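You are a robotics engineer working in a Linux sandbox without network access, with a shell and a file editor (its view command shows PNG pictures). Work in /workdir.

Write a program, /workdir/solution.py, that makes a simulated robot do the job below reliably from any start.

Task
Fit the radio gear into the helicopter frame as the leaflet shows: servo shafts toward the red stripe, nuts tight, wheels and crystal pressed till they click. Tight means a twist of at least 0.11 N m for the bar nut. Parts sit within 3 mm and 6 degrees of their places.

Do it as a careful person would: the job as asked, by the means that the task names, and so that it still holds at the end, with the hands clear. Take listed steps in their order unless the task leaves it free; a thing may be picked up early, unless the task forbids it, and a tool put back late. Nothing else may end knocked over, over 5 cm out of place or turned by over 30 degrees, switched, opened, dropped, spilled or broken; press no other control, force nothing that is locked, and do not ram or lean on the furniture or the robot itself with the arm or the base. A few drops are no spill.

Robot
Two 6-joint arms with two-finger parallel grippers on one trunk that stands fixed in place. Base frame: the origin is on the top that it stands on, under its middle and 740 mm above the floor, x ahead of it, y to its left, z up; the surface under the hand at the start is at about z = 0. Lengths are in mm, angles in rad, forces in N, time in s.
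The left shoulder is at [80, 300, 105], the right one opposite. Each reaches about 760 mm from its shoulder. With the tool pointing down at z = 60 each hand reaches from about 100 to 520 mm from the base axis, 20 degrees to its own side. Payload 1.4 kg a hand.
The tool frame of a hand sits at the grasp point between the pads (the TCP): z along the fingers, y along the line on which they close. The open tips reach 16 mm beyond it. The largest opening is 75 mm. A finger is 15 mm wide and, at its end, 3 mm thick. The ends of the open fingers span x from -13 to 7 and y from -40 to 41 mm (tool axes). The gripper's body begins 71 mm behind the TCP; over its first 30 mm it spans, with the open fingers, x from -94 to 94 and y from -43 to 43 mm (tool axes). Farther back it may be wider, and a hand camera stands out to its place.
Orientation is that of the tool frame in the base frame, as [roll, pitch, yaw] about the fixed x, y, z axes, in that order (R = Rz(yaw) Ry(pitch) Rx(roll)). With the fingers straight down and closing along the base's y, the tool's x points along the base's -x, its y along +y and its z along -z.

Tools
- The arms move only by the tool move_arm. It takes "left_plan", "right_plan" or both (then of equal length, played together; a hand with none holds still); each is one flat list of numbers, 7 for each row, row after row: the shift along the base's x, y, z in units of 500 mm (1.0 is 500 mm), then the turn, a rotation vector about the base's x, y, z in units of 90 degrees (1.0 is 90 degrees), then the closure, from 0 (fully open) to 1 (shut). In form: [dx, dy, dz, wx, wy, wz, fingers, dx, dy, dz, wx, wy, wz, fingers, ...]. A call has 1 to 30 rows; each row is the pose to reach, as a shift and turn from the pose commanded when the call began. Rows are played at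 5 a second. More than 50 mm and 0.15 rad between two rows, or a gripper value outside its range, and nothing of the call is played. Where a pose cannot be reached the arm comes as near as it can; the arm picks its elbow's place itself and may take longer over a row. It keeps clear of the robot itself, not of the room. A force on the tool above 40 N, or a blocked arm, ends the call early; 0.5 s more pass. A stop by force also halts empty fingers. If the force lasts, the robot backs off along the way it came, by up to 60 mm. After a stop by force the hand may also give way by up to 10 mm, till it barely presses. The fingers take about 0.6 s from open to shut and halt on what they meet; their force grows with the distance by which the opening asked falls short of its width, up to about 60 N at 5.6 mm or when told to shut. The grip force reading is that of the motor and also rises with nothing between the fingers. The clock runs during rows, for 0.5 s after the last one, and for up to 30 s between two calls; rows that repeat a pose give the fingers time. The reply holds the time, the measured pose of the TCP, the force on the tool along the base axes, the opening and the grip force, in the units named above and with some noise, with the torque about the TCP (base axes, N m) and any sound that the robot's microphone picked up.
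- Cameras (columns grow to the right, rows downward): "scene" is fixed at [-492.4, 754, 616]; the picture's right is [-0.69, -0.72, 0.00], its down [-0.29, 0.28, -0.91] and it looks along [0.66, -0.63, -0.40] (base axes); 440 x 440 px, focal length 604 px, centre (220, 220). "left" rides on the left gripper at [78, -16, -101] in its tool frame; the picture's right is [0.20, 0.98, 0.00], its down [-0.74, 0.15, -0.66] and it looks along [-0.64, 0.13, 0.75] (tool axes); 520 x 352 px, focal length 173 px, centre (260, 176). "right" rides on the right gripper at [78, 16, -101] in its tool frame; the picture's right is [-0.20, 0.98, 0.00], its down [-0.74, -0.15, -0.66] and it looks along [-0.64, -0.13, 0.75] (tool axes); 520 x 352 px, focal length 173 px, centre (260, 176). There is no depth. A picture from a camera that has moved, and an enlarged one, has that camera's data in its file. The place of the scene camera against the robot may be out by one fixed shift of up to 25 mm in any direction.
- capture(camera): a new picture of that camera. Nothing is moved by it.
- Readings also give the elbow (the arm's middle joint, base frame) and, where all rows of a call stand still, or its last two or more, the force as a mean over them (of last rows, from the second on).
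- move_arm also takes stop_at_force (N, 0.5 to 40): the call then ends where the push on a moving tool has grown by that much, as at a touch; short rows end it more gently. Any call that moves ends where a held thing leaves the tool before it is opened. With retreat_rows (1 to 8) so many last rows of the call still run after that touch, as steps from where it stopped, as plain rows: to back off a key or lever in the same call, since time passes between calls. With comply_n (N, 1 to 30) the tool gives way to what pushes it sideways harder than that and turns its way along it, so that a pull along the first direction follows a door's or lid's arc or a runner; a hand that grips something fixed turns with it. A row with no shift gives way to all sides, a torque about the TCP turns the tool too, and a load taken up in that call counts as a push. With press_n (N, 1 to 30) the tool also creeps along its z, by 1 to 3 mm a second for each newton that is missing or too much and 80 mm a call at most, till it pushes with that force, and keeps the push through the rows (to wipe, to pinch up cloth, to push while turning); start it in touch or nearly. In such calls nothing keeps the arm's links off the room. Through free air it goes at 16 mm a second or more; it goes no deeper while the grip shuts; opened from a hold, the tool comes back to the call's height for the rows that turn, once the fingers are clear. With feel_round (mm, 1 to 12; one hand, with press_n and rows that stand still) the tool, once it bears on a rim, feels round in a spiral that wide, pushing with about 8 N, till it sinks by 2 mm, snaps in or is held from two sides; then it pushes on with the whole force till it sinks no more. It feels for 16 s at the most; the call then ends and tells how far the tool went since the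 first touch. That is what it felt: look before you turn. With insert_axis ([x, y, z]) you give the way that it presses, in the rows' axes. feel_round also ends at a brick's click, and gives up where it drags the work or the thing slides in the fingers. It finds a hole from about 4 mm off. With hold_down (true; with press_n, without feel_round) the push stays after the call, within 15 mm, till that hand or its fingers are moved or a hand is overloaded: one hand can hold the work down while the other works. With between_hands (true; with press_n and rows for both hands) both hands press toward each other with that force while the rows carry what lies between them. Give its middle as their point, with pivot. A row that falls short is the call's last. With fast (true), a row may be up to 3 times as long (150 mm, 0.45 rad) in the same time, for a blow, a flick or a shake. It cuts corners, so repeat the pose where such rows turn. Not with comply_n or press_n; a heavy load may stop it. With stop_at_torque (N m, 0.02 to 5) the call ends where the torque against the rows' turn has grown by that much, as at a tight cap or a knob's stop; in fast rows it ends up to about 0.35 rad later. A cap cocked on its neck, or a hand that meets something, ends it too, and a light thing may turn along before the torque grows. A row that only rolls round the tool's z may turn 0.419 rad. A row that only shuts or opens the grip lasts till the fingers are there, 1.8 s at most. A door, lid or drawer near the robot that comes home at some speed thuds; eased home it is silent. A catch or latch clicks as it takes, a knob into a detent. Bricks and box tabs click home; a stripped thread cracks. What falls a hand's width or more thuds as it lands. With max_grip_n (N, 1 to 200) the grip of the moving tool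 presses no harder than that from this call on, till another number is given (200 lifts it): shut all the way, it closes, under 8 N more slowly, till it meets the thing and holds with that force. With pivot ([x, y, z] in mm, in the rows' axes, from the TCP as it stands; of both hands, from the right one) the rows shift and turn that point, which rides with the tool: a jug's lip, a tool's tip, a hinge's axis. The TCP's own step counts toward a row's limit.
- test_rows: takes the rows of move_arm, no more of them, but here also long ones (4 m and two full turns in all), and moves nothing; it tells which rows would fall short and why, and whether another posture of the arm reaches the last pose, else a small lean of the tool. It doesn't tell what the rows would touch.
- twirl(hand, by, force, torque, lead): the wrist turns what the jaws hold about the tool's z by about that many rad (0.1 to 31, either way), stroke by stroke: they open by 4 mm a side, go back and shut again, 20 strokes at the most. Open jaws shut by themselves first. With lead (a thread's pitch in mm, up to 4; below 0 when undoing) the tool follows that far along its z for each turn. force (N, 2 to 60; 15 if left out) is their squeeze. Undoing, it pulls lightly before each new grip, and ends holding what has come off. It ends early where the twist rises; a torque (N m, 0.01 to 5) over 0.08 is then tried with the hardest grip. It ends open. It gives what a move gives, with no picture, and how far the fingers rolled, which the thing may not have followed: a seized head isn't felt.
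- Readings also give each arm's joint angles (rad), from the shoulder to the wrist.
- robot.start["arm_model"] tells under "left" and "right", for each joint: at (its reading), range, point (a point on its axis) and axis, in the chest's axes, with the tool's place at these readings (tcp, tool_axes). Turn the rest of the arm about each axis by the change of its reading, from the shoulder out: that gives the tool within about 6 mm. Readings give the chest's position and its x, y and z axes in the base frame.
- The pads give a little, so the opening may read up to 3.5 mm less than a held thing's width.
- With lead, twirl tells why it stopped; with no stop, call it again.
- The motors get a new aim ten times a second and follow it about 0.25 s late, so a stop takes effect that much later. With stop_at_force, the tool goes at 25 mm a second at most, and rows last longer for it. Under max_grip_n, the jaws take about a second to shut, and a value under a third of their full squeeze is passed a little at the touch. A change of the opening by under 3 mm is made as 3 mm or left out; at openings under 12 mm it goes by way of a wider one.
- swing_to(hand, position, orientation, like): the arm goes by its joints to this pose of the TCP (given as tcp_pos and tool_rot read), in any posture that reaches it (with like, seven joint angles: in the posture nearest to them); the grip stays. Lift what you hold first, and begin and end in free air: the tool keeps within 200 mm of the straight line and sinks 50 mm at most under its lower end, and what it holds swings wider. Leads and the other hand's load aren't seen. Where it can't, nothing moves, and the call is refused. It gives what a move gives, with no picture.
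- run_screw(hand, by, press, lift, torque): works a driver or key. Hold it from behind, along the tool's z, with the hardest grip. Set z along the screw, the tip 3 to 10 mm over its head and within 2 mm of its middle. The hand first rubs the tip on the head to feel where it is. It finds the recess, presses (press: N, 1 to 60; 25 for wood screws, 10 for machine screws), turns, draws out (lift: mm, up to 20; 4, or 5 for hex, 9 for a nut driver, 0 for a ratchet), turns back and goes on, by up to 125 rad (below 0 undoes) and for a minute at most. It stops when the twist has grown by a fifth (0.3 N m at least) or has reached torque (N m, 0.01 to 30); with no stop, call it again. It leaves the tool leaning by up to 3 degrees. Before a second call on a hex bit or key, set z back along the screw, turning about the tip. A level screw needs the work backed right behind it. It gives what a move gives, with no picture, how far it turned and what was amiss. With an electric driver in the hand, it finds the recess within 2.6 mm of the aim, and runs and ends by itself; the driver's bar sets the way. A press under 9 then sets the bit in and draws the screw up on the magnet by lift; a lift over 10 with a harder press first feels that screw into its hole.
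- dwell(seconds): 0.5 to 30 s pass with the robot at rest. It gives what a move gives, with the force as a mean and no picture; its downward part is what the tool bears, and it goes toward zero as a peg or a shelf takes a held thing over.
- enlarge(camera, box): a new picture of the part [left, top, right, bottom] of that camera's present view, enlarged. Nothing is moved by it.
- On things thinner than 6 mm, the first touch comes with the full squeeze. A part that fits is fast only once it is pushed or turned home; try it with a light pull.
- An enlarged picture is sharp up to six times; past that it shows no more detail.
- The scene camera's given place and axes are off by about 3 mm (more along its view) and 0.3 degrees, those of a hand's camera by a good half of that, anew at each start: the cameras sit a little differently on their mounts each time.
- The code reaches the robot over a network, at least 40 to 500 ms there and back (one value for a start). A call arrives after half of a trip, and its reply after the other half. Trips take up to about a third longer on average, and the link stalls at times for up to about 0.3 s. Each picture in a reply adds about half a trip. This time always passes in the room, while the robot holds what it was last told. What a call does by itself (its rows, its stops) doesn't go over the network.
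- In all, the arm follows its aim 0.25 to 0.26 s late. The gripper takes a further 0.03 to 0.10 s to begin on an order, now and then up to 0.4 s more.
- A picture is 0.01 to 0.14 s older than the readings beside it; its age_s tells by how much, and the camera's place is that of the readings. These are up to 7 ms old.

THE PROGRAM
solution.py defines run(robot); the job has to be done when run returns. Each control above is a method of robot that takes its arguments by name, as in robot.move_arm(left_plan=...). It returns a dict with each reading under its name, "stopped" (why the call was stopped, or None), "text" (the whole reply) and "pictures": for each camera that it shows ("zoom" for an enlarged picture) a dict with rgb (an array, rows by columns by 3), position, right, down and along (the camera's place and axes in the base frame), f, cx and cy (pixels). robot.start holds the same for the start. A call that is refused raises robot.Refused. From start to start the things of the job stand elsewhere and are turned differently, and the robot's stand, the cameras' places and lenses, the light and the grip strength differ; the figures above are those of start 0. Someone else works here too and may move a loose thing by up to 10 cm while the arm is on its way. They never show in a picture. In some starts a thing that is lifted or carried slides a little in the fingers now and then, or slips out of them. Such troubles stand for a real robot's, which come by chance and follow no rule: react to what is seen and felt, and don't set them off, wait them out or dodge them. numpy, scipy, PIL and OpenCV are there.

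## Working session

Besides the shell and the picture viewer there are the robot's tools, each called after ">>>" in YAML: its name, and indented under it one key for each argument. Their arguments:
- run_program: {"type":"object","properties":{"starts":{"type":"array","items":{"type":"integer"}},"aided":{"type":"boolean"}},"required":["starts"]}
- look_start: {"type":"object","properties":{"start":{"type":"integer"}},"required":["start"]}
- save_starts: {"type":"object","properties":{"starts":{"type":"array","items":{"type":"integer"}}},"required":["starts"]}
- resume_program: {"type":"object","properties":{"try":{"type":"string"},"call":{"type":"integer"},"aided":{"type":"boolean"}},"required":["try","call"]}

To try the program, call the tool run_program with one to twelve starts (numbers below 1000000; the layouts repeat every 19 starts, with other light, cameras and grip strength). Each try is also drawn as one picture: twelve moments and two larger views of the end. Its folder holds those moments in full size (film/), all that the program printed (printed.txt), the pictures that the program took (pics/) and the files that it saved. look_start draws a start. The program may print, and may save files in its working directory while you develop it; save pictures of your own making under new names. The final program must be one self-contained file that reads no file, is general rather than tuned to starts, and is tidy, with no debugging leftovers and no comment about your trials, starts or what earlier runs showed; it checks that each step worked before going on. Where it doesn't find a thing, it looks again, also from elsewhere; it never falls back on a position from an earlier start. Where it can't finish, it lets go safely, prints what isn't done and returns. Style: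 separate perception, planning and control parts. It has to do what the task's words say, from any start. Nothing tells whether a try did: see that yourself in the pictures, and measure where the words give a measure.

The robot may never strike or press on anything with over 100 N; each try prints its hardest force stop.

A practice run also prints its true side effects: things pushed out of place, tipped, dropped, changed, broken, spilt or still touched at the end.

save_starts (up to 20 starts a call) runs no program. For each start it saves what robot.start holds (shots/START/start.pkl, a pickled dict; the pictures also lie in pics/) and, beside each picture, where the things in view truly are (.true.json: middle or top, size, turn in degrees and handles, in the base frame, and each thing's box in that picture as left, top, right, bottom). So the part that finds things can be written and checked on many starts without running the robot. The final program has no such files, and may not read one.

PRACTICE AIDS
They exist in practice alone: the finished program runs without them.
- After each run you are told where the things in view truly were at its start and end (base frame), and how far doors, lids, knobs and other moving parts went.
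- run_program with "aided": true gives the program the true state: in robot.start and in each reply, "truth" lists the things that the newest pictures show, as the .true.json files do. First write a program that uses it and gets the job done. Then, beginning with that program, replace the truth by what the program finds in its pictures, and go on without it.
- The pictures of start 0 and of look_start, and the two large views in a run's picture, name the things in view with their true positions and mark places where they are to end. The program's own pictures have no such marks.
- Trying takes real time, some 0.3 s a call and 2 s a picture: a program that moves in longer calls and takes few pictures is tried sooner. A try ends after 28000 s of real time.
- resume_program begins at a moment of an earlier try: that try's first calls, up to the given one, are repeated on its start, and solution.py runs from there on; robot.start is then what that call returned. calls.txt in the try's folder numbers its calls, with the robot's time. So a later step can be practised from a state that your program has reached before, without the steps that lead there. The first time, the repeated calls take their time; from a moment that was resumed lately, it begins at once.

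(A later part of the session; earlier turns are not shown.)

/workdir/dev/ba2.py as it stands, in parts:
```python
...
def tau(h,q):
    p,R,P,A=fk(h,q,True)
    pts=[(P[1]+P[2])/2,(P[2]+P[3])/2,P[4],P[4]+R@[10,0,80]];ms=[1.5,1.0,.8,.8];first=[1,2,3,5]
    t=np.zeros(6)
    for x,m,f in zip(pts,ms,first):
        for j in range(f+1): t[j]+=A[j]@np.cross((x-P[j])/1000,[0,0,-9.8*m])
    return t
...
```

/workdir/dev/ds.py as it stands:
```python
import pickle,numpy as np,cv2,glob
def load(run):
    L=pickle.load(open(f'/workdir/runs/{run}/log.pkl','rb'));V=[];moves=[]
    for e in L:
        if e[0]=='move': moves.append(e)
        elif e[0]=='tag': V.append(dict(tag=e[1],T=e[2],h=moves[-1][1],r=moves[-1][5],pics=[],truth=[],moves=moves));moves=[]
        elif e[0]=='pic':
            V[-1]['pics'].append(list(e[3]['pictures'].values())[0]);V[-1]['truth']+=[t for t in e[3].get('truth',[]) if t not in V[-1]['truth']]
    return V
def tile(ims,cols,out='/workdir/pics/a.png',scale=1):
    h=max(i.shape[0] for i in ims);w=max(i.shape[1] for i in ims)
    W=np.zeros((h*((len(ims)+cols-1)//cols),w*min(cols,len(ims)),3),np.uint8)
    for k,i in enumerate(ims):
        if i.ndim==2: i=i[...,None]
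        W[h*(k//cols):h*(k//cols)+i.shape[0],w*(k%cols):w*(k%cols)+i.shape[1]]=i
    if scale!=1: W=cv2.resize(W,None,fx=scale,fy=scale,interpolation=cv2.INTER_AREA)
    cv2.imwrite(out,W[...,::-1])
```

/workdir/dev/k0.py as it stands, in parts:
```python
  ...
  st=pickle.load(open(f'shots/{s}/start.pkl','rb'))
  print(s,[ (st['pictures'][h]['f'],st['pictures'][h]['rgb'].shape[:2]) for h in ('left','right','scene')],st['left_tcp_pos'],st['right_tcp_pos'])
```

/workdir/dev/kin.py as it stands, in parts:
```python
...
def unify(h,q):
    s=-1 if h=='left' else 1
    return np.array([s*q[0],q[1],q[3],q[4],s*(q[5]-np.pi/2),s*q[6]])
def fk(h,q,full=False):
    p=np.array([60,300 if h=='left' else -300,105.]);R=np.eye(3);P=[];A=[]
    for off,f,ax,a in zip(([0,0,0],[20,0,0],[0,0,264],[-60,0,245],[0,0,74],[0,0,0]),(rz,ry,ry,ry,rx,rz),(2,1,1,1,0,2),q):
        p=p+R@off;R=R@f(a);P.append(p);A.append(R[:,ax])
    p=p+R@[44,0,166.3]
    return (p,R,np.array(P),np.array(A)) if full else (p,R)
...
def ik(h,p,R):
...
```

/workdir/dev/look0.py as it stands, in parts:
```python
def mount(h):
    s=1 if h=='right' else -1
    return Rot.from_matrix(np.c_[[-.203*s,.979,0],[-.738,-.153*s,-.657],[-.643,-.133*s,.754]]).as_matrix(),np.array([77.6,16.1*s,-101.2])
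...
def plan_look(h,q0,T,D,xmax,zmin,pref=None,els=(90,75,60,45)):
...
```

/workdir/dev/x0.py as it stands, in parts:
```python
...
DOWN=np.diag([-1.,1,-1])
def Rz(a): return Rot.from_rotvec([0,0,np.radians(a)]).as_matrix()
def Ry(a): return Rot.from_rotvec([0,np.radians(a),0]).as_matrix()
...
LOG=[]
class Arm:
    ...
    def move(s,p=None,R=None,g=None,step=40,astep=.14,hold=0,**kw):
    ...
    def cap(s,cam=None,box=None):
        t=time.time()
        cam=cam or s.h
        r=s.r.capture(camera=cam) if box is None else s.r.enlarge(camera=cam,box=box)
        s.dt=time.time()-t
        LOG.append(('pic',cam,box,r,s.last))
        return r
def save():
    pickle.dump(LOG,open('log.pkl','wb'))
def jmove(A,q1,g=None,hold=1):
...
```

View /workdir/pics/a.png

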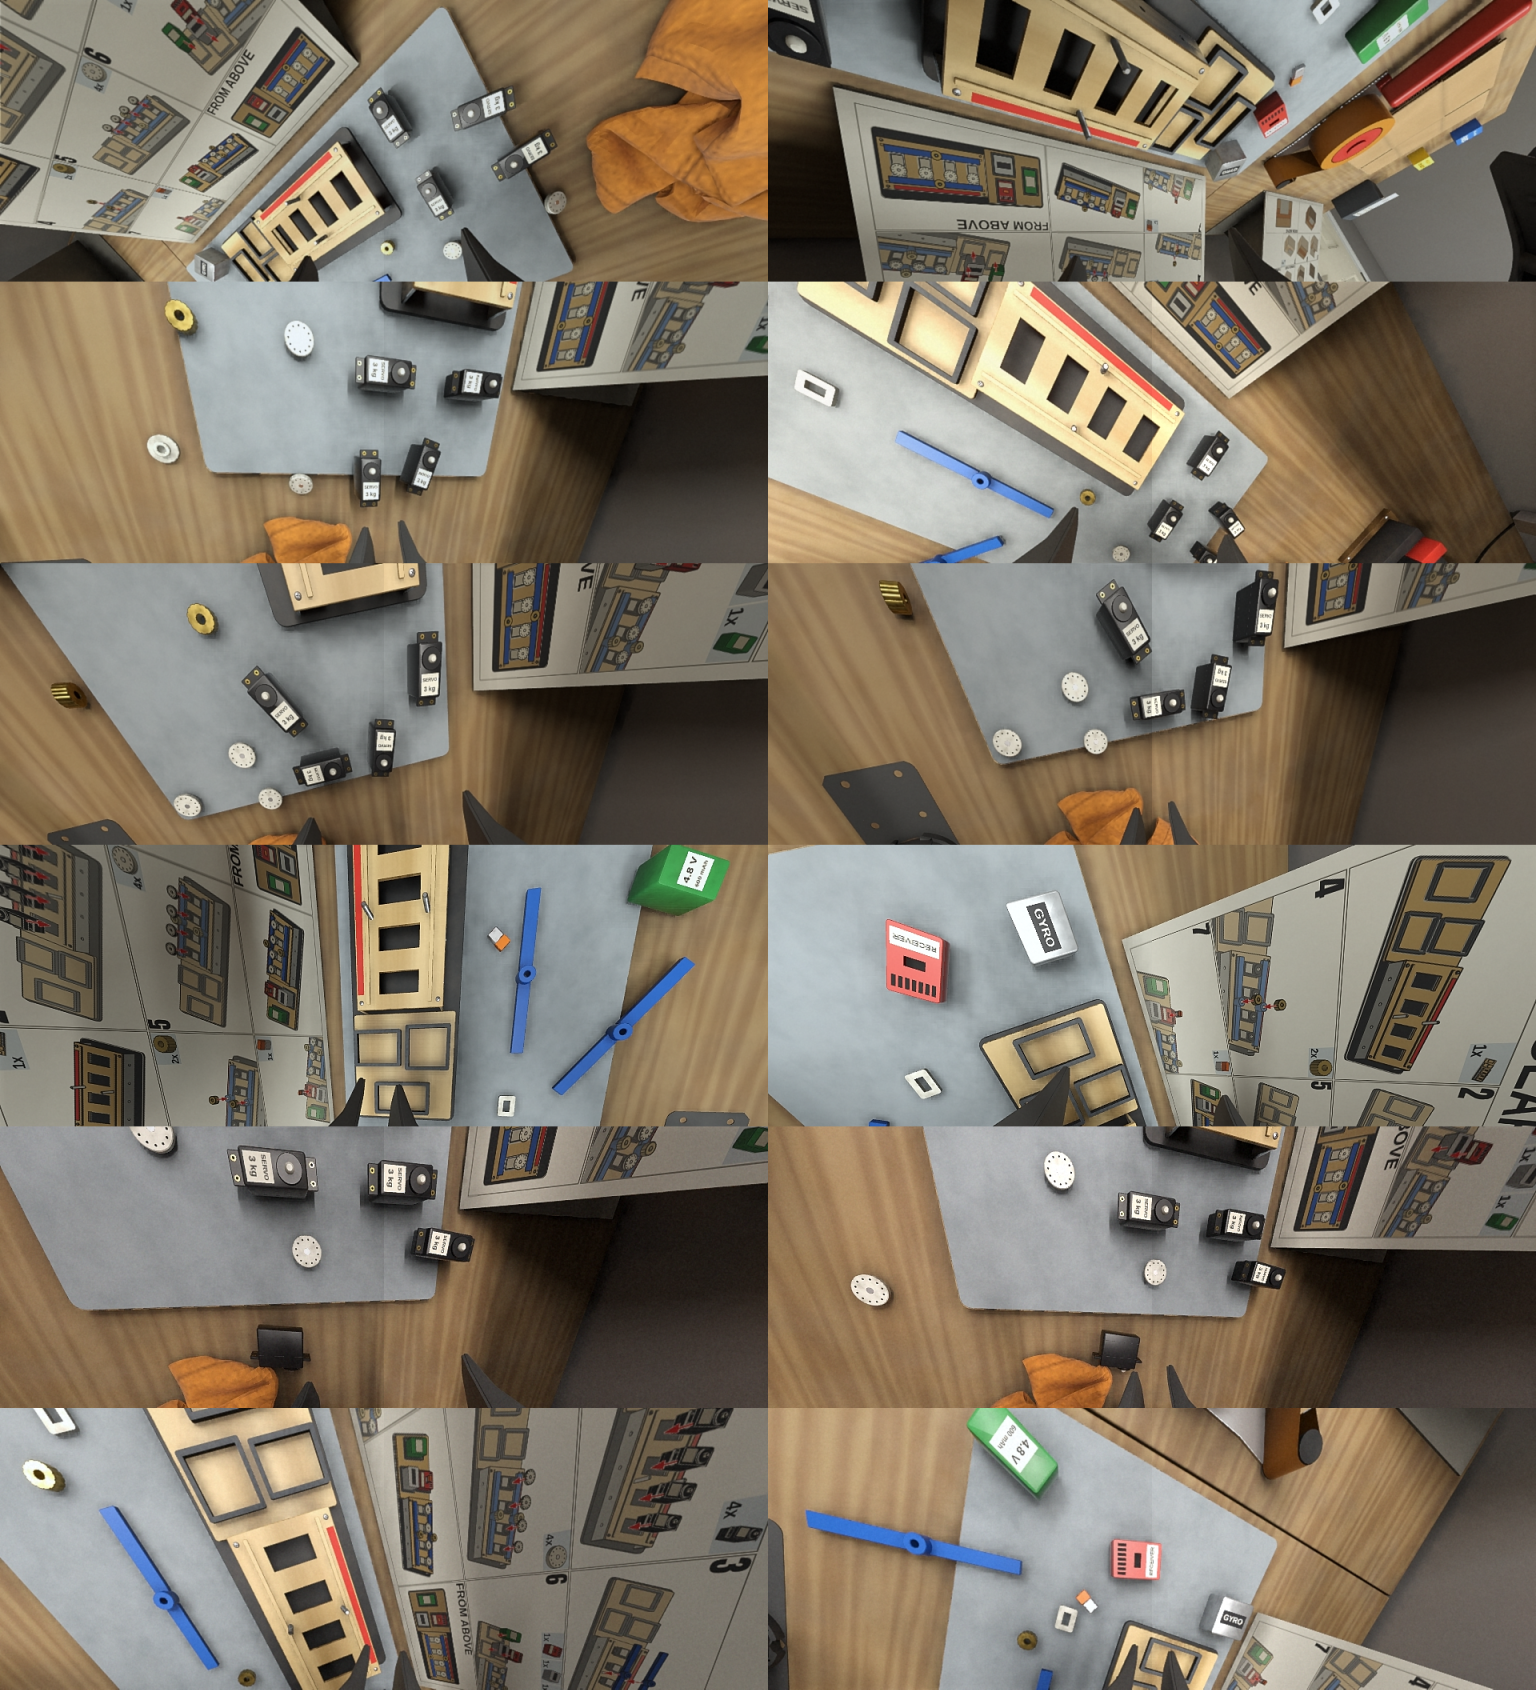

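```bash
cd /workdir; cat > dev/t.py <<'E'
import json,numpy as np
from scipy.optimize import least_squares
np.set_printoptions(precision=1,suppress=True,linewidth=200)
C=[json.load(open(f'runs/003_start5/pics/0{12+i}_zoom.json')) for i in range(6)]
def bp(u,v,z,s):
    c=C[int(u//572)+3*int(v//572)];u=u%572/1.3;v=v%572/1.3
    d=np.array(c['right'])*(u-c['cx'])/c['f']+np.array(c['down'])*(v-c['cy'])/c['f']+c['along'];p=c['position']+s
    return (p+d*(z-p[2])/d[2])[:2]
K=[(711,1066,300,-112,21),(670,969,339,-85,23),(1387,887,250,63,28),(1470,718,321,50,28),(171,739,329,244,34)]
o=least_squares(lambda s:np.ravel([bp(u,v,z,s)-[x,y] for u,v,x,y,z in K]),np.zeros(3));s=o.x;print(s,o.fun)
def f(n,z,P,org=(430,68)):
    Q=np.array([bp(u,v,z,s) for u,v in P])-org;print(n,Q.round(1).tolist(),'c',Q.mean(0),'len',np.linalg.norm(Q-np.roll(Q,1,0),axis=1))
Z=48
f('A',Z,[(683,141),(735,151),(709,247),(655,237)]);f('B',Z,[(786,164),(838,173),(813,270),(759,260)]);f('C',Z,[(889,186),(941,196),(918,294),(864,284)]);f('D',Z,[(992,209),(1045,219),(1024,319),(968,308)])
f('studbase',Z,[(867,165),(833,295)]);f('studtop',78,[(868,134),(834,266)])
f('stripe',Z,[(700,87),(1057,166),(1054,182),(695,103)]);f('deck',Z,[(661,72),(1093,166),(1049,391),(603,288)])
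f('rail',Z+2,[(668,102),(1076,193),(1074,202),(666,111)]);f('rail',Z+2,[(623,251),(1040,347),(1038,357),(621,260)]);f('base',16,[(1048,464),(1210,428)])
f('bat',27,[(1317,146),(1434,170),(1379,358),(1257,330)]);f(' in',27,[(1326,160),(1418,179),(1369,342),(1274,321)])
f('rec',27,[(1510,119),(1638,144),(1596,302),(1464,273)]);f(' in',27,[(1520,133),(1622,154),(1586,287),(1481,264)])
f('gyr',27,[(1444,287),(1599,321),(1561,465),(1402,429)]);f(' in',27,[(1453,303),(1583,331),(1551,449),(1419,420)])
f('floor',19,[(1325,82),(1222,413),(1603,500)])
f('holder',17,[(291,827),(378,843),(362,908),(272,889)]);f(' in',17,[(306,848),(351,857),(344,887),(297,877)])
f('mat',12,[(1027,706),(950,1140),(1145,946),(1715,1085),(1150,12)])
f('leaf',0,[(905,648),(45,82)])
f('servo top',48,[(785,866),(823,873),(807,957),(766,947)],(370,-132));f('label',48,[(777,910),(812,918),(805,953),(769,945)],(370,-132));f('shaft',55,[(800,885)],(370,-132));f('flange',41,[(786,857),(826,864),(803,981),(759,971)],(370,-132))
f('rx top',34,[(75,702),(244,667),(268,781),(97,817)],(329,244));f('slot',34,[(153,718),(179,713),(189,760),(163,765)],(329,244));f('label',34,[(191,684),(233,675),(254,772),(212,781)],(329,244));f('plugs',34,[(91,710),(120,704),(138,796),(108,802)],(329,244))
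f('xtal',18,[(434,742),(480,736),(484,768),(439,774)],(344,170));f('can',17,[(442,774),(482,769),(487,807),(447,812)],(344,170))
f('bar',18,[(1269,710),(1674,714),(1674,743),(1269,740)],(321,50));f('boss',28,[(1449,718),(1492,718)]);f('hole',28,[(1461,718),(1480,718)]);f('nuthole',23,[(1023,533),(1043,533)]);f('stud',70,[(827,275),(841,275)])
E
python3 dev/t.py
```

```text
[-1.  15.7  1. ] [-0.4 -0.3 -0.3  0.   0.2  0.3  0.1  0.2  0.5 -0.2]
A [[21.7, 10.1], [22.5, -10.1], [-18.5, -10.3], [-19.4, 10.5]] c [1.6 0. ] len [41.2 20.3 40.9 20.8]
B [[21.9, -30.2], [23.1, -50.3], [-18.1, -50.5], [-19.1, -29.8]] c [  2.  -40.2] len [41.  20.1 41.2 20.7]
C [[22.5, -70.3], [23.2, -90.3], [-18.0, -90.9], [-19.0, -70.4]] c [  2.2 -80.5] len [41.5 20.1 41.3 20.6]
D [[22.7, -110.2], [23.5, -130.6], [-18.3, -131.6], [-19.0, -110.4]] c [   2.2 -120.7] len [41.7 20.3 41.8 21.3]
studbase [[29.0, -60.2], [-26.1, -60.2]] c [  1.4 -60.2] len [55.1 55.1]
studtop [[27.7, -59.8], [-27.2, -60.0]] c [  0.3 -59.9] len [54.9 54.9]
stripe [[45.4, 9.5], [46.1, -130.3], [39.3, -130.6], [38.4, 9.7]] c [ 42.3 -60.4] len [  7.  139.8   6.8 140.3]
deck [[47.9, 25.6], [49.4, -143.6], [-44.1, -146.8], [-44.3, 24.1]] c [  2.2 -60.2] len [ 92.3 169.2  93.6 170.9]
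rail [[35.3, 19.5], [35.9, -139.7], [32.1, -139.7], [31.5, 19.3]] c [ 33.7 -60.1] len [  3.9 159.2   3.8 159. ]
rail [[-28.7, 20.4], [-28.6, -139.8], [-32.7, -140.0], [-32.5, 20.2]] c [-30.6 -59.8] len [  3.7 160.2   4.1 160.2]
base [[-60.4, -152.7], [-60.6, 149.0]] c [-60.5  -1.8] len [301.7 301.7]
bat [[35.2, 141.5], [36.0, 103.7], [-29.8, 102.8], [-29.8, 141.8]] c [  2.9 122.5] len [65.  37.8 65.8 39. ]
 in [[31.2, 137.4], [31.8, 107.7], [-25.3, 107.2], [-25.6, 137.6]] c [  3.  122.5] len [56.8 29.7 57.1 30.3]
rec [[58.9, 85.4], [60.2, 44.2], [4.6, 43.0], [4.2, 85.1]] c [32.  64.4] len [54.7 41.2 55.6 42.2]
 in [[55.0, 81.1], [55.7, 48.2], [8.8, 47.3], [8.5, 80.9]] c [32.  64.4] len [46.5 32.9 46.9 33.6]
gyr [[-1.9, 89.9], [-1.3, 40.4], [-50.4, 39.3], [-50.8, 89.4]] c [-26.1  64.8] len [48.9 49.4 49.1 50.2]
 in [[-6.4, 85.7], [-5.8, 44.3], [-46.1, 43.6], [-46.6, 85.2]] c [-26.2  64.7] len [40.2 41.4 40.3 41.6]
floor [[61.1, 147.3], [-56.0, 146.2], [-55.4, 25.1]] c [-16.8 106.2] len [168.8 117.1 121.1]
holder [[-111.0, 141.9], [-109.7, 118.2], [-128.3, 117.1], [-129.0, 141.7]] c [-119.5  129.7] len [18.  23.7 18.6 24.6]
 in [[-115.7, 136.3], [-115.3, 124.0], [-123.8, 123.4], [-124.2, 136.3]] c [-119.7  130. ] len [ 8.4 12.3  8.6 12.9]
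mat [[79.5, -287.0], [-135.2, -289.9], [-218.8, 77.8], [-218.7, -137.7], [74.9, 210.5]] c [-83.7 -85.3] len [497.5 214.8 377.  215.5 455.4]
leaf [[101.0, -227.0], [118.7, 195.0]] c [109.8 -16. ] len [422.4 422.4]
servo top [[19.4, 7.9], [20.3, -9.1], [-20.0, -10.0], [-19.9, 8.4]] c [-0.  -0.7] len [39.3 17.  40.3 18.4]
label [[-1.8, 7.2], [-1.7, -8.5], [-18.4, -8.8], [-18.6, 7.3]] c [-10.1  -0.7] len [16.9 15.7 16.7 16.1]
shaft [[9.5, -0.0]] c [ 9.5 -0. ] len [0.]
flange [[26.5, 8.1], [27.6, -9.9], [-28.8, -10.8], [-29.0, 8.9]] c [-0.9 -0.9] len [55.6 18.  56.5 19.7]
rx top [[4.4, 27.6], [24.8, -12.8], [-4.7, -28.5], [-25.3, 12.0]] c [-0.2 -0.4] len [33.5 45.3 33.4 45.4]
slot [[5.0, 6.2], [8.1, -0.0], [-4.1, -6.6], [-7.1, -0.4]] c [ 0.5 -0.2] len [13.8  6.9 13.8  6.9]
label [[16.7, -0.6], [21.9, -10.7], [-3.2, -24.2], [-8.3, -14.2]] c [  6.8 -12.4] len [28.5 11.3 28.5 11.2]
plugs [[3.2, 22.8], [6.7, 15.9], [-17.0, 3.4], [-20.6, 10.5]] c [-6.9 13.1] len [26.8  7.7 26.8  8. ]
xtal [[7.2, 9.7], [11.9, -1.8], [3.3, -5.3], [-1.3, 5.8]] c [5.3 2.1] len [ 9.3 12.3  9.3 12.1]
can [[-0.7, 5.2], [3.2, -4.7], [-6.9, -9.0], [-10.8, 0.9]] c [-3.8 -1.9] len [11.  10.7 11.  10.7]
bar [[-11.9, 75.4], [23.6, -72.7], [12.4, -75.4], [-23.3, 72.2]] c [ 0.2 -0.1] len [ 11.9 152.3  11.5 151.8]
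boss [[-110.8, -10.2], [-107.0, -25.8]] c [-108.9  -18. ] len [16. 16.]
hole [[-109.8, -14.5], [-108.0, -21.4]] c [-108.9  -18. ] len [7.1 7.1]
nuthole [[-92.0, -149.4], [-90.2, -156.6]] c [ -91.1 -153. ] len [7.4 7.4]
stud [[-28.0, -57.8], [-26.7, -62.8]] c [-27.3 -60.3] len [5.2 5.2]
```

```bash
cd /workdir/dev; cat > t.py <<'E'
from ba2 import *
for run in ['005_start5','005_start18','005_start4']:
  S=load(run)
  for h in ('right','left'):
    T=[s for s in S if s['h']==h]
    E=np.array([s['q']-s['qc'] for s in T])*1000;D=np.array([s['q']-s['qprev'] for s in T]);G=np.array([tau(h,s['q']) for s in T])
    out=[]
    for j in range(6):
        m=np.abs(D[:,j])>.03
        A=np.c_[np.ones(len(T)),np.sign(D[:,j]),G[:,j],np.sign(D[:,j])*abs(G[:,j])][m]
        x=np.linalg.lstsq(np.r_[A,np.diag([0,0,.01,.05])],np.r_[E[m,j],np.zeros(4)],rcond=None)[0]
        out.append('%5.1f %5.1f %4.1f %4.1f (%.1f)'%(*x,np.std(A@x-E[m,j])))
    print(run[4:],h[0],' | '.join(out))
print(np.c_[E,D*10].round(1)[:12]);print(G.min(0),G.max(0))
E
python3 t.py
```

```text
start5 r   0.6  -6.4  0.0  0.0 (2.3) |   0.3  -3.1  0.5 -2.4 (2.9) |  18.9 -42.6 -3.1  4.5 (3.2) |   0.7 -13.6  1.1 -5.3 (2.7) |  -2.5 -11.9 19.9 -14.7 (2.6) |  -0.6 -13.8 29.4 -13.1 (1.5)
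start5 l  -0.6  -5.7  0.0  0.0 (2.4) |   2.4   4.5  0.2 -3.4 (2.1) | -27.5   1.3  6.1 -3.9 (3.0) |   0.2 -13.4 -4.3 -1.4 (5.4) |  -0.2 -12.7  6.7 -13.4 (1.9) |   1.7 -12.0 27.1 -22.0 (5.8)
start18 r   0.6  -8.9  0.0  0.0 (2.1) |  -0.3  -4.5  0.3 -2.2 (3.2) |   1.6 -37.7  0.3  3.3 (3.5) |   0.1 -15.7  2.7 -1.1 (2.4) |   0.4 -17.6 14.3  4.7 (2.0) |  -0.9 -13.2 -3.5 -27.3 (3.1)
start18 l  -0.7  -7.5  0.0  0.0 (3.6) |   5.0  -2.7 -0.3 -2.2 (3.6) |  42.8 -20.4 -7.6  0.5 (3.7) |   0.3 -13.4  0.6 -7.5 (3.7) |  -1.5  -9.8  1.9 -19.2 (1.9) |   0.5 -17.2 -60.9 -7.7 (2.9)
start4 r  -0.5  -5.5  0.0  0.0 (4.0) |   2.8  -2.7  0.3 -2.5 (4.0) |  61.6 -65.6 -11.0  8.4 (5.4) |   1.0 -17.2  3.0  1.1 (4.2) |  -0.2 -13.6 15.8 -5.4 (2.7) |  -1.2 -13.4 -66.8 36.7 (4.3)
start4 l   0.8  -6.7  0.0  0.0 (3.1) |   4.5  -2.0 -0.2 -2.6 (3.0) | -15.4  24.6  4.2 -8.6 (4.9) |  -1.5 -16.0  1.0  5.1 (4.9) |   0.8 -13.3  8.7 -9.3 (2.1) |   1.7 -14.4 50.8  9.4 (2.7)
[[  1.5 -23.4  34.4 -20.5 -11.6   9.4  -4.4   4.6  -4.7  -0.3   1.6  -0.3]
 [  7.9   7.1 -14.8  15.   17.7 -11.4  -5.6  -6.9   7.   -0.4  -5.4   1.6]
 [ -7.2 -27.9  38.5 -26.1 -13.5  17.2   5.3   7.7  -5.8   0.9   6.1 -18.9]
 [  6.9  24.2 -19.   17.5  12.7 -17.9  -1.9  -4.1   3.4  -2.6  -3.7   9.9]
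 [ -8.8  18.   15.9 -13.3 -14.7 -15.3   5.2  -0.2  -1.    2.2   2.1  20.9]
 [ 10.  -23.2  36.6  12.6 -15.9  19.9  -3.4   2.6  -1.2  -1.2   2.2  -3.5]
 [ -5.7  21.9 -11.1 -14.5 -16.7  16.4   4.7  -1.1   2.    2.3   1.4 -19.3]
 [ -2.   15.7 -13.7  14.9  14.2 -10.8   3.8  -3.4   3.2  -0.4  -1.1   4.6]
 [  1.7 -19.9  20.5 -17.1  11.7  11.3  -3.1   5.8  -5.9   0.4  -2.7  -9.4]
 [ -1.6   7.5 -20.8  20.3 -17.2  -9.    1.9 -11.1  10.1  -2.8   4.5   4. ]
 [  8.9 -25.   31.1 -22.5  15.  -10.2  -6.4  10.9 -11.3   3.   -0.7   0. ]
 [ -8.1  21.8 -12.4  11.6 -17.9 -13.7   5.3  -4.1   5.3  -3.7   0.4  18.8]]
[ 0.     0.253  4.732 -0.419 -0.342 -0.034] [0.    9.405 5.893 0.702 0.293 0.037]
```

```bash
cd /workdir; cat dev/x0.py dev/kin.py dev/look0.py > solution.py; cat >> solution.py <<'E'
def run(robot):
    OFF={'right':np.radians([1.3,.5,-.08,-3.,1.04,-.3]),'left':np.radians([1.47,.1,0,-.3,1.18,-.08])}
    arms={h:Arm(robot,h) for h in ('right','left')}
    park={h:ik(h,np.array([260,s*380,220.]),Rz(s*20)@Ry(-35)@DOWN) for h,s in (('right',-1),('left',1))}
    for h,A in arms.items():
        A.move([350,A.cp[1],190],Ry(-25)@DOWN);jmove(A,park[h])
    if robot.start['pictures']['scene']['position'][2]>1000:
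        A=arms['right'];q=ik('right',np.array([390,-20,150.]),Ry(-25)@DOWN);jmove(A,q,hold=3)
        LOG.append(('tag','stair',0))
        d=np.array([1,2,-2,2,2,2])*1e-3
        for k in [1]*35+[-1]*45+[5]*10+[-5]*10+[0]*3:
            q=q+d*k;jmove(A,q,hold=0)
    else:
      for h,A in arms.items():
        for T in ({'right':[(370,-132,34),(486,-251,10),(318,-44,18),(300,-112,17),(184,-20,5),(430,-20,53),(430,10,53)],'left':[(175,205,8),(305,63,20),(271,228,27),(452,251,29),(375,268,23),(341,157,15),(310,198,15),(430,50,53),(430,150,30)]}[h]):
            for els,r in (((55,),-1),((40,),1)):
                q=plan_look(h,ik(h,A.cp,A.cR),np.array(T,float),215,530,90,lambda q:abs(q[5]-r),els)
                if q is None: print('none',T);continue
                jmove(A,q-OFF[h],0,2);LOG.append(('tag','close',T));A.cap(box=[20,0,280,176]);r=A.cap(box=[240,0,500,176])
                p,R=fk(h,unify(h,A.q)+OFF[h]);mR,mp=mount(h);u=(R@mR).T@(T-p-R@mp);u=u[:2]/u[2]*173+[260,176]
                w=174 if T[0] in(175,305,430) else 87;hh=w*352/520;x=np.clip(u[0]-w/2,0,520-w);y=max(0,u[1]-hh/2)
                A.cap(box=[round(float(v)) for v in (x,y,x+w,y+hh)])
        A.move(A.cp+[0,0,40]);jmove(A,park[h])
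    save()
E
```

```text
(no output)
```

>>> run_program:
  starts: [5,18]

```text
start 5: the program ran to its end; ended at 122 s after 108 calls; force stops 0; side effects: none; picture: runs/008_start5/film.png
truly, at the start (base frame, mm): servo middle [460.0, -132.0, 34.0], turned -90.0 degrees; servo middle [507.0, -193.0, 34.0], turned 80.0 degrees; servo middle [370.0, -132.0, 34.0], turned -90.0 degrees; servo middle [320.0, -254.0, 10.0], turned -152.0 degrees; clamp bar middle [321.0, 50.0, 20.0], turned 104.0 degrees; clamp bar middle [250.0, 63.0, 20.0], turned -90.0 degrees; flight battery middle [227.0, 282.0, 27.0], turned 117.0 degrees; silver gyro middle [471.0, 269.0, 29.0], turned -128.0 degrees; red receiver middle [329.0, 244.0, 23.0], turned 28.0 degrees; bar nut middle [339.0, -85.0, 18.0], turned 25.0 degrees; bar nut middle [142.0, -12.0, 6.0], turned -150.0 degrees; servo wheel middle [300.0, -112.0, 17.0], turned -90.0 degrees; servo wheel middle [412.0, -229.0, 7.0], turned 96.0 degrees; servo wheel middle [168.0, -222.0, 5.0], turned -147.0 degrees; servo wheel middle [159.0, -104.0, 5.0], turned -117.0 degrees; receiver crystal middle [344.0, 170.0, 15.0], turned 115.0 degrees
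truly, at the end (base frame, mm): servo middle [460.0, -132.0, 34.0], turned -90.0 degrees; servo middle [507.0, -193.0, 34.0], turned 80.0 degrees; servo middle [370.0, -132.0, 34.0], turned -90.0 degrees; servo middle [320.0, -254.0, 10.0], turned -152.0 degrees; clamp bar middle [321.0, 50.0, 20.0], turned 104.0 degrees; clamp bar middle [250.0, 63.0, 20.0], turned -90.0 degrees; flight battery middle [227.0, 282.0, 27.0], turned 117.0 degrees; silver gyro middle [471.0, 269.0, 29.0], turned -128.0 degrees; red receiver middle [329.0, 244.0, 23.0], turned 28.0 degrees; bar nut middle [339.0, -85.0, 18.0], turned 25.0 degrees; bar nut middle [142.0, -12.0, 6.0], turned -150.0 degrees; servo wheel middle [300.0, -112.0, 17.0], turned -90.0 degrees; servo wheel middle [412.0, -229.0, 7.0], turned 96.0 degrees; servo wheel middle [168.0, -222.0, 5.0], turned -147.0 degrees; servo wheel middle [159.0, -104.0, 5.0], turned -117.0 degrees; receiver crystal middle [344.0, 170.0, 15.0], turned 115.0 degrees

start 18: the program ran to its end; ended at 191 s after 136 calls; force stops 0; side effects: none; picture: runs/008_start18/film.png
truly, at the start (base frame, mm): servo middle [460.0, -132.0, 34.0], turned -90.0 degrees; servo middle [486.0, -251.0, 10.0], turned -124.0 degrees; servo middle [370.0, -132.0, 34.0], turned -90.0 degrees; servo middle [370.0, -192.0, 34.0], turned -90.0 degrees; clamp bar middle [305.0, 63.0, 20.0], turned -90.0 degrees; clamp bar middle [175.0, 205.0, 8.0], turned -82.0 degrees; flight battery middle [271.0, 228.0, 27.0], turned 34.0 degrees; silver gyro middle [452.0, 251.0, 29.0], turned 179.0 degrees; red receiver middle [375.0, 268.0, 23.0], turned -90.0 degrees; bar nut middle [318.0, -44.0, 18.0], turned 32.0 degrees;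 bar nut middle [234.0, -162.0, 18.0], turned -172.0 degrees; servo wheel middle [300.0, -112.0, 17.0], turned -90.0 degrees; servo wheel middle [300.0, -167.0, 17.0], turned -90.0 degrees; servo wheel middle [121.0, -132.0, 5.0], turned 172.0 degrees; servo wheel middle [184.0, -20.0, 5.0], turned -133.0 degrees; receiver crystal middle [341.0, 157.0, 15.0], turned -119.0 degrees
truly, at the end (base frame, mm): servo middle [460.0, -132.0, 34.0], turned -90.0 degrees; servo middle [486.0, -251.0, 10.0], turned -124.0 degrees; servo middle [370.0, -132.0, 34.0], turned -90.0 degrees; servo middle [370.0, -192.0, 34.0], turned -90.0 degrees; clamp bar middle [305.0, 63.0, 20.0], turned -90.0 degrees; flight battery middle [271.0, 228.0, 27.0], turned 34.0 degrees; silver gyro middle [452.0, 251.0, 29.0], turned 179.0 degrees; red receiver middle [375.0, 268.0, 23.0], turned -90.0 degrees; bar nut middle [318.0, -44.0, 18.0], turned 32.0 degrees; servo wheel middle [121.0, -132.0, 5.0], turned 172.0 degrees; receiver crystal middle [341.0, 157.0, 15.0], turned -119.0 degrees; orange t-shirt middle [307.0, -376.0, 37.0], its own corners (two of the hem, then the upper outer ends) [[327.0, -431.0, 3.0], [290.0, -377.0, 1.0], [325.0, -284.0, 1.0], [357.0, -355.0, 1.0]], the middle of its top edge [324.0, -337.0, 53.0], 17% lying open; red tape gun middle [324.0, 459.0, 29.0], turned 2.0 degrees; blue lead middle [275.0, -545.0, 3.0]; blue plug middle [379.0, -515.0, 7.0], turned -90.0 degrees; blue plug middle [379.0, -575.0, 7.0], turned -90.0 degrees
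```

```bash
cd /workdir/dev; cat >> ds.py <<'E'
def plot(series,w=500,h=260,title=''):
    im=np.full((h,w,3),255,np.uint8);S=[np.asarray(s,float) for s in series];S=[np.c_[np.arange(len(s)),s] if s.ndim==1 else s for s in S]
    A=np.vstack(S);lo,hi=A.min(0),A.max(0);hi=hi+1e-9
    f=lambda P:np.c_[35+(P[:,0]-lo[0])/(hi[0]-lo[0])*(w-45),h-15-(P[:,1]-lo[1])/(hi[1]-lo[1])*(h-30)].round().astype(np.int32)
    st=10**np.floor(np.log10((hi[1]-lo[1])/2))
    if (hi[1]-lo[1])/st>10: st*=2
    for y in np.arange(np.ceil(lo[1]/st),hi[1]/st)*st:
        p=f(np.array([[lo[0],y],[hi[0],y]]));cv2.line(im,p[0],p[1],(220,220,220));cv2.putText(im,'%g'%y,(0,p[0,1]+4),0,.35,(0,0,0))
    for s,c in zip(S,[(255,0,0),(0,140,0),(0,0,255),(200,120,0),(160,0,160),(0,150,150)]*9):
        cv2.polylines(im,[f(s)],False,c,1,cv2.LINE_AA)
        for p in f(s): cv2.circle(im,p,1,c,-1)
    cv2.putText(im,title+' x %.4g..%.4g'%(lo[0],hi[0]),(40,11),0,.4,(0,0,0));return im
E
cat > t.py <<'E'
from ds import *
from kin import *
L=pickle.load(open('../runs/008_start5/log.pkl','rb'));i=[e[0] for e in L].index('tag')
M=[L[i-1]]+L[i+1:]
qc=np.array([ik('right',e[2],e[3]) for e in M]);q=np.array([unify('right',e[5]['right_joint angles']) for e in M]);qi=np.array([ik('right',np.array(e[5]['right_tcp_pos']),Rot.from_euler('xyz',e[5]['right_tool_rot']).as_matrix()) for e in M])
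tile([plot([(qc[:,j]-qc[0,j])*1e3,(q[:,j]-qc[0,j])*1e3,(qi[:,j]-qc[0,j])*1e3],title=str(j)) for j in range(6)],3)
print(((qi-q)*1e3).std(0),((qi-q)*1e3).mean(0), np.std([fk('right',a)[0]-e[5]['right_tcp_pos'] for a,e in zip(q,M)],0),np.mean([fk('right',a)[0]-e[5]['right_tcp_pos'] for a,e in zip(q,M)],0))
print(np.array([e[5]['right_tcp_pos']+e[5]['right_tool_rot']+e[5]['right_joint angles'] for e in M[36:44]]).tolist())
V=load('008_start18')
ims=[v['pics'][2]['rgb'][:,50:470] for v in V]
tile([ims[k] for k in (0,1,2,3,4,5,7,9,14,15,17,19,20,21,22,23,24,25,27,31)],4,'../pics/b.png',.9)
E
python3 t.py
```

```text
[0.68681893 0.96707646 1.36985737 1.29387983 0.95002953 0.83005626] [ 0.07706916  0.20594944 -0.39700325  0.41516639  0.02909824  0.12918331] [0.26325462 0.22534865 0.28659008] [ 0.02913751 -0.01658743 -0.01353813]
[[386.0, -15.0, 144.1, -3.093, 0.438, 3.12, 0.782, 0.511, 0.0, 1.105, 1.246, 1.916, 0.766], [386.0, -14.9, 144.1, -3.093, 0.438, 3.12, 0.782, 0.511, 0.0, 1.105, 1.246, 1.916, 0.766], [386.0, -14.9, 144.3, -3.091, 0.436, 3.122, 0.782, 0.513, 0.0, 1.1, 1.251, 1.916, 0.764], [385.9, -14.9, 144.4, -3.091, 0.436, 3.122, 0.782, 0.515, 0.0, 1.098, 1.253, 1.916, 0.764], [385.9, -14.8, 144.4, -3.091, 0.436, 3.122, 0.782, 0.515, 0.0, 1.098, 1.253, 1.916, 0.764], [386.2, -14.9, 144.3, -3.091, 0.436, 3.122, 0.782, 0.513, 0.0, 1.1, 1.251, 1.915, 0.764], [386.2, -14.9, 144.3, -3.091, 0.436, 3.122, 0.782, 0.513, 0.0, 1.1, 1.251, 1.915, 0.764], [386.2, -14.9, 144.3, -3.091, 0.436, 3.122, 0.782, 0.513, 0.0, 1.1, 1.251, 1.915, 0.764]]
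```

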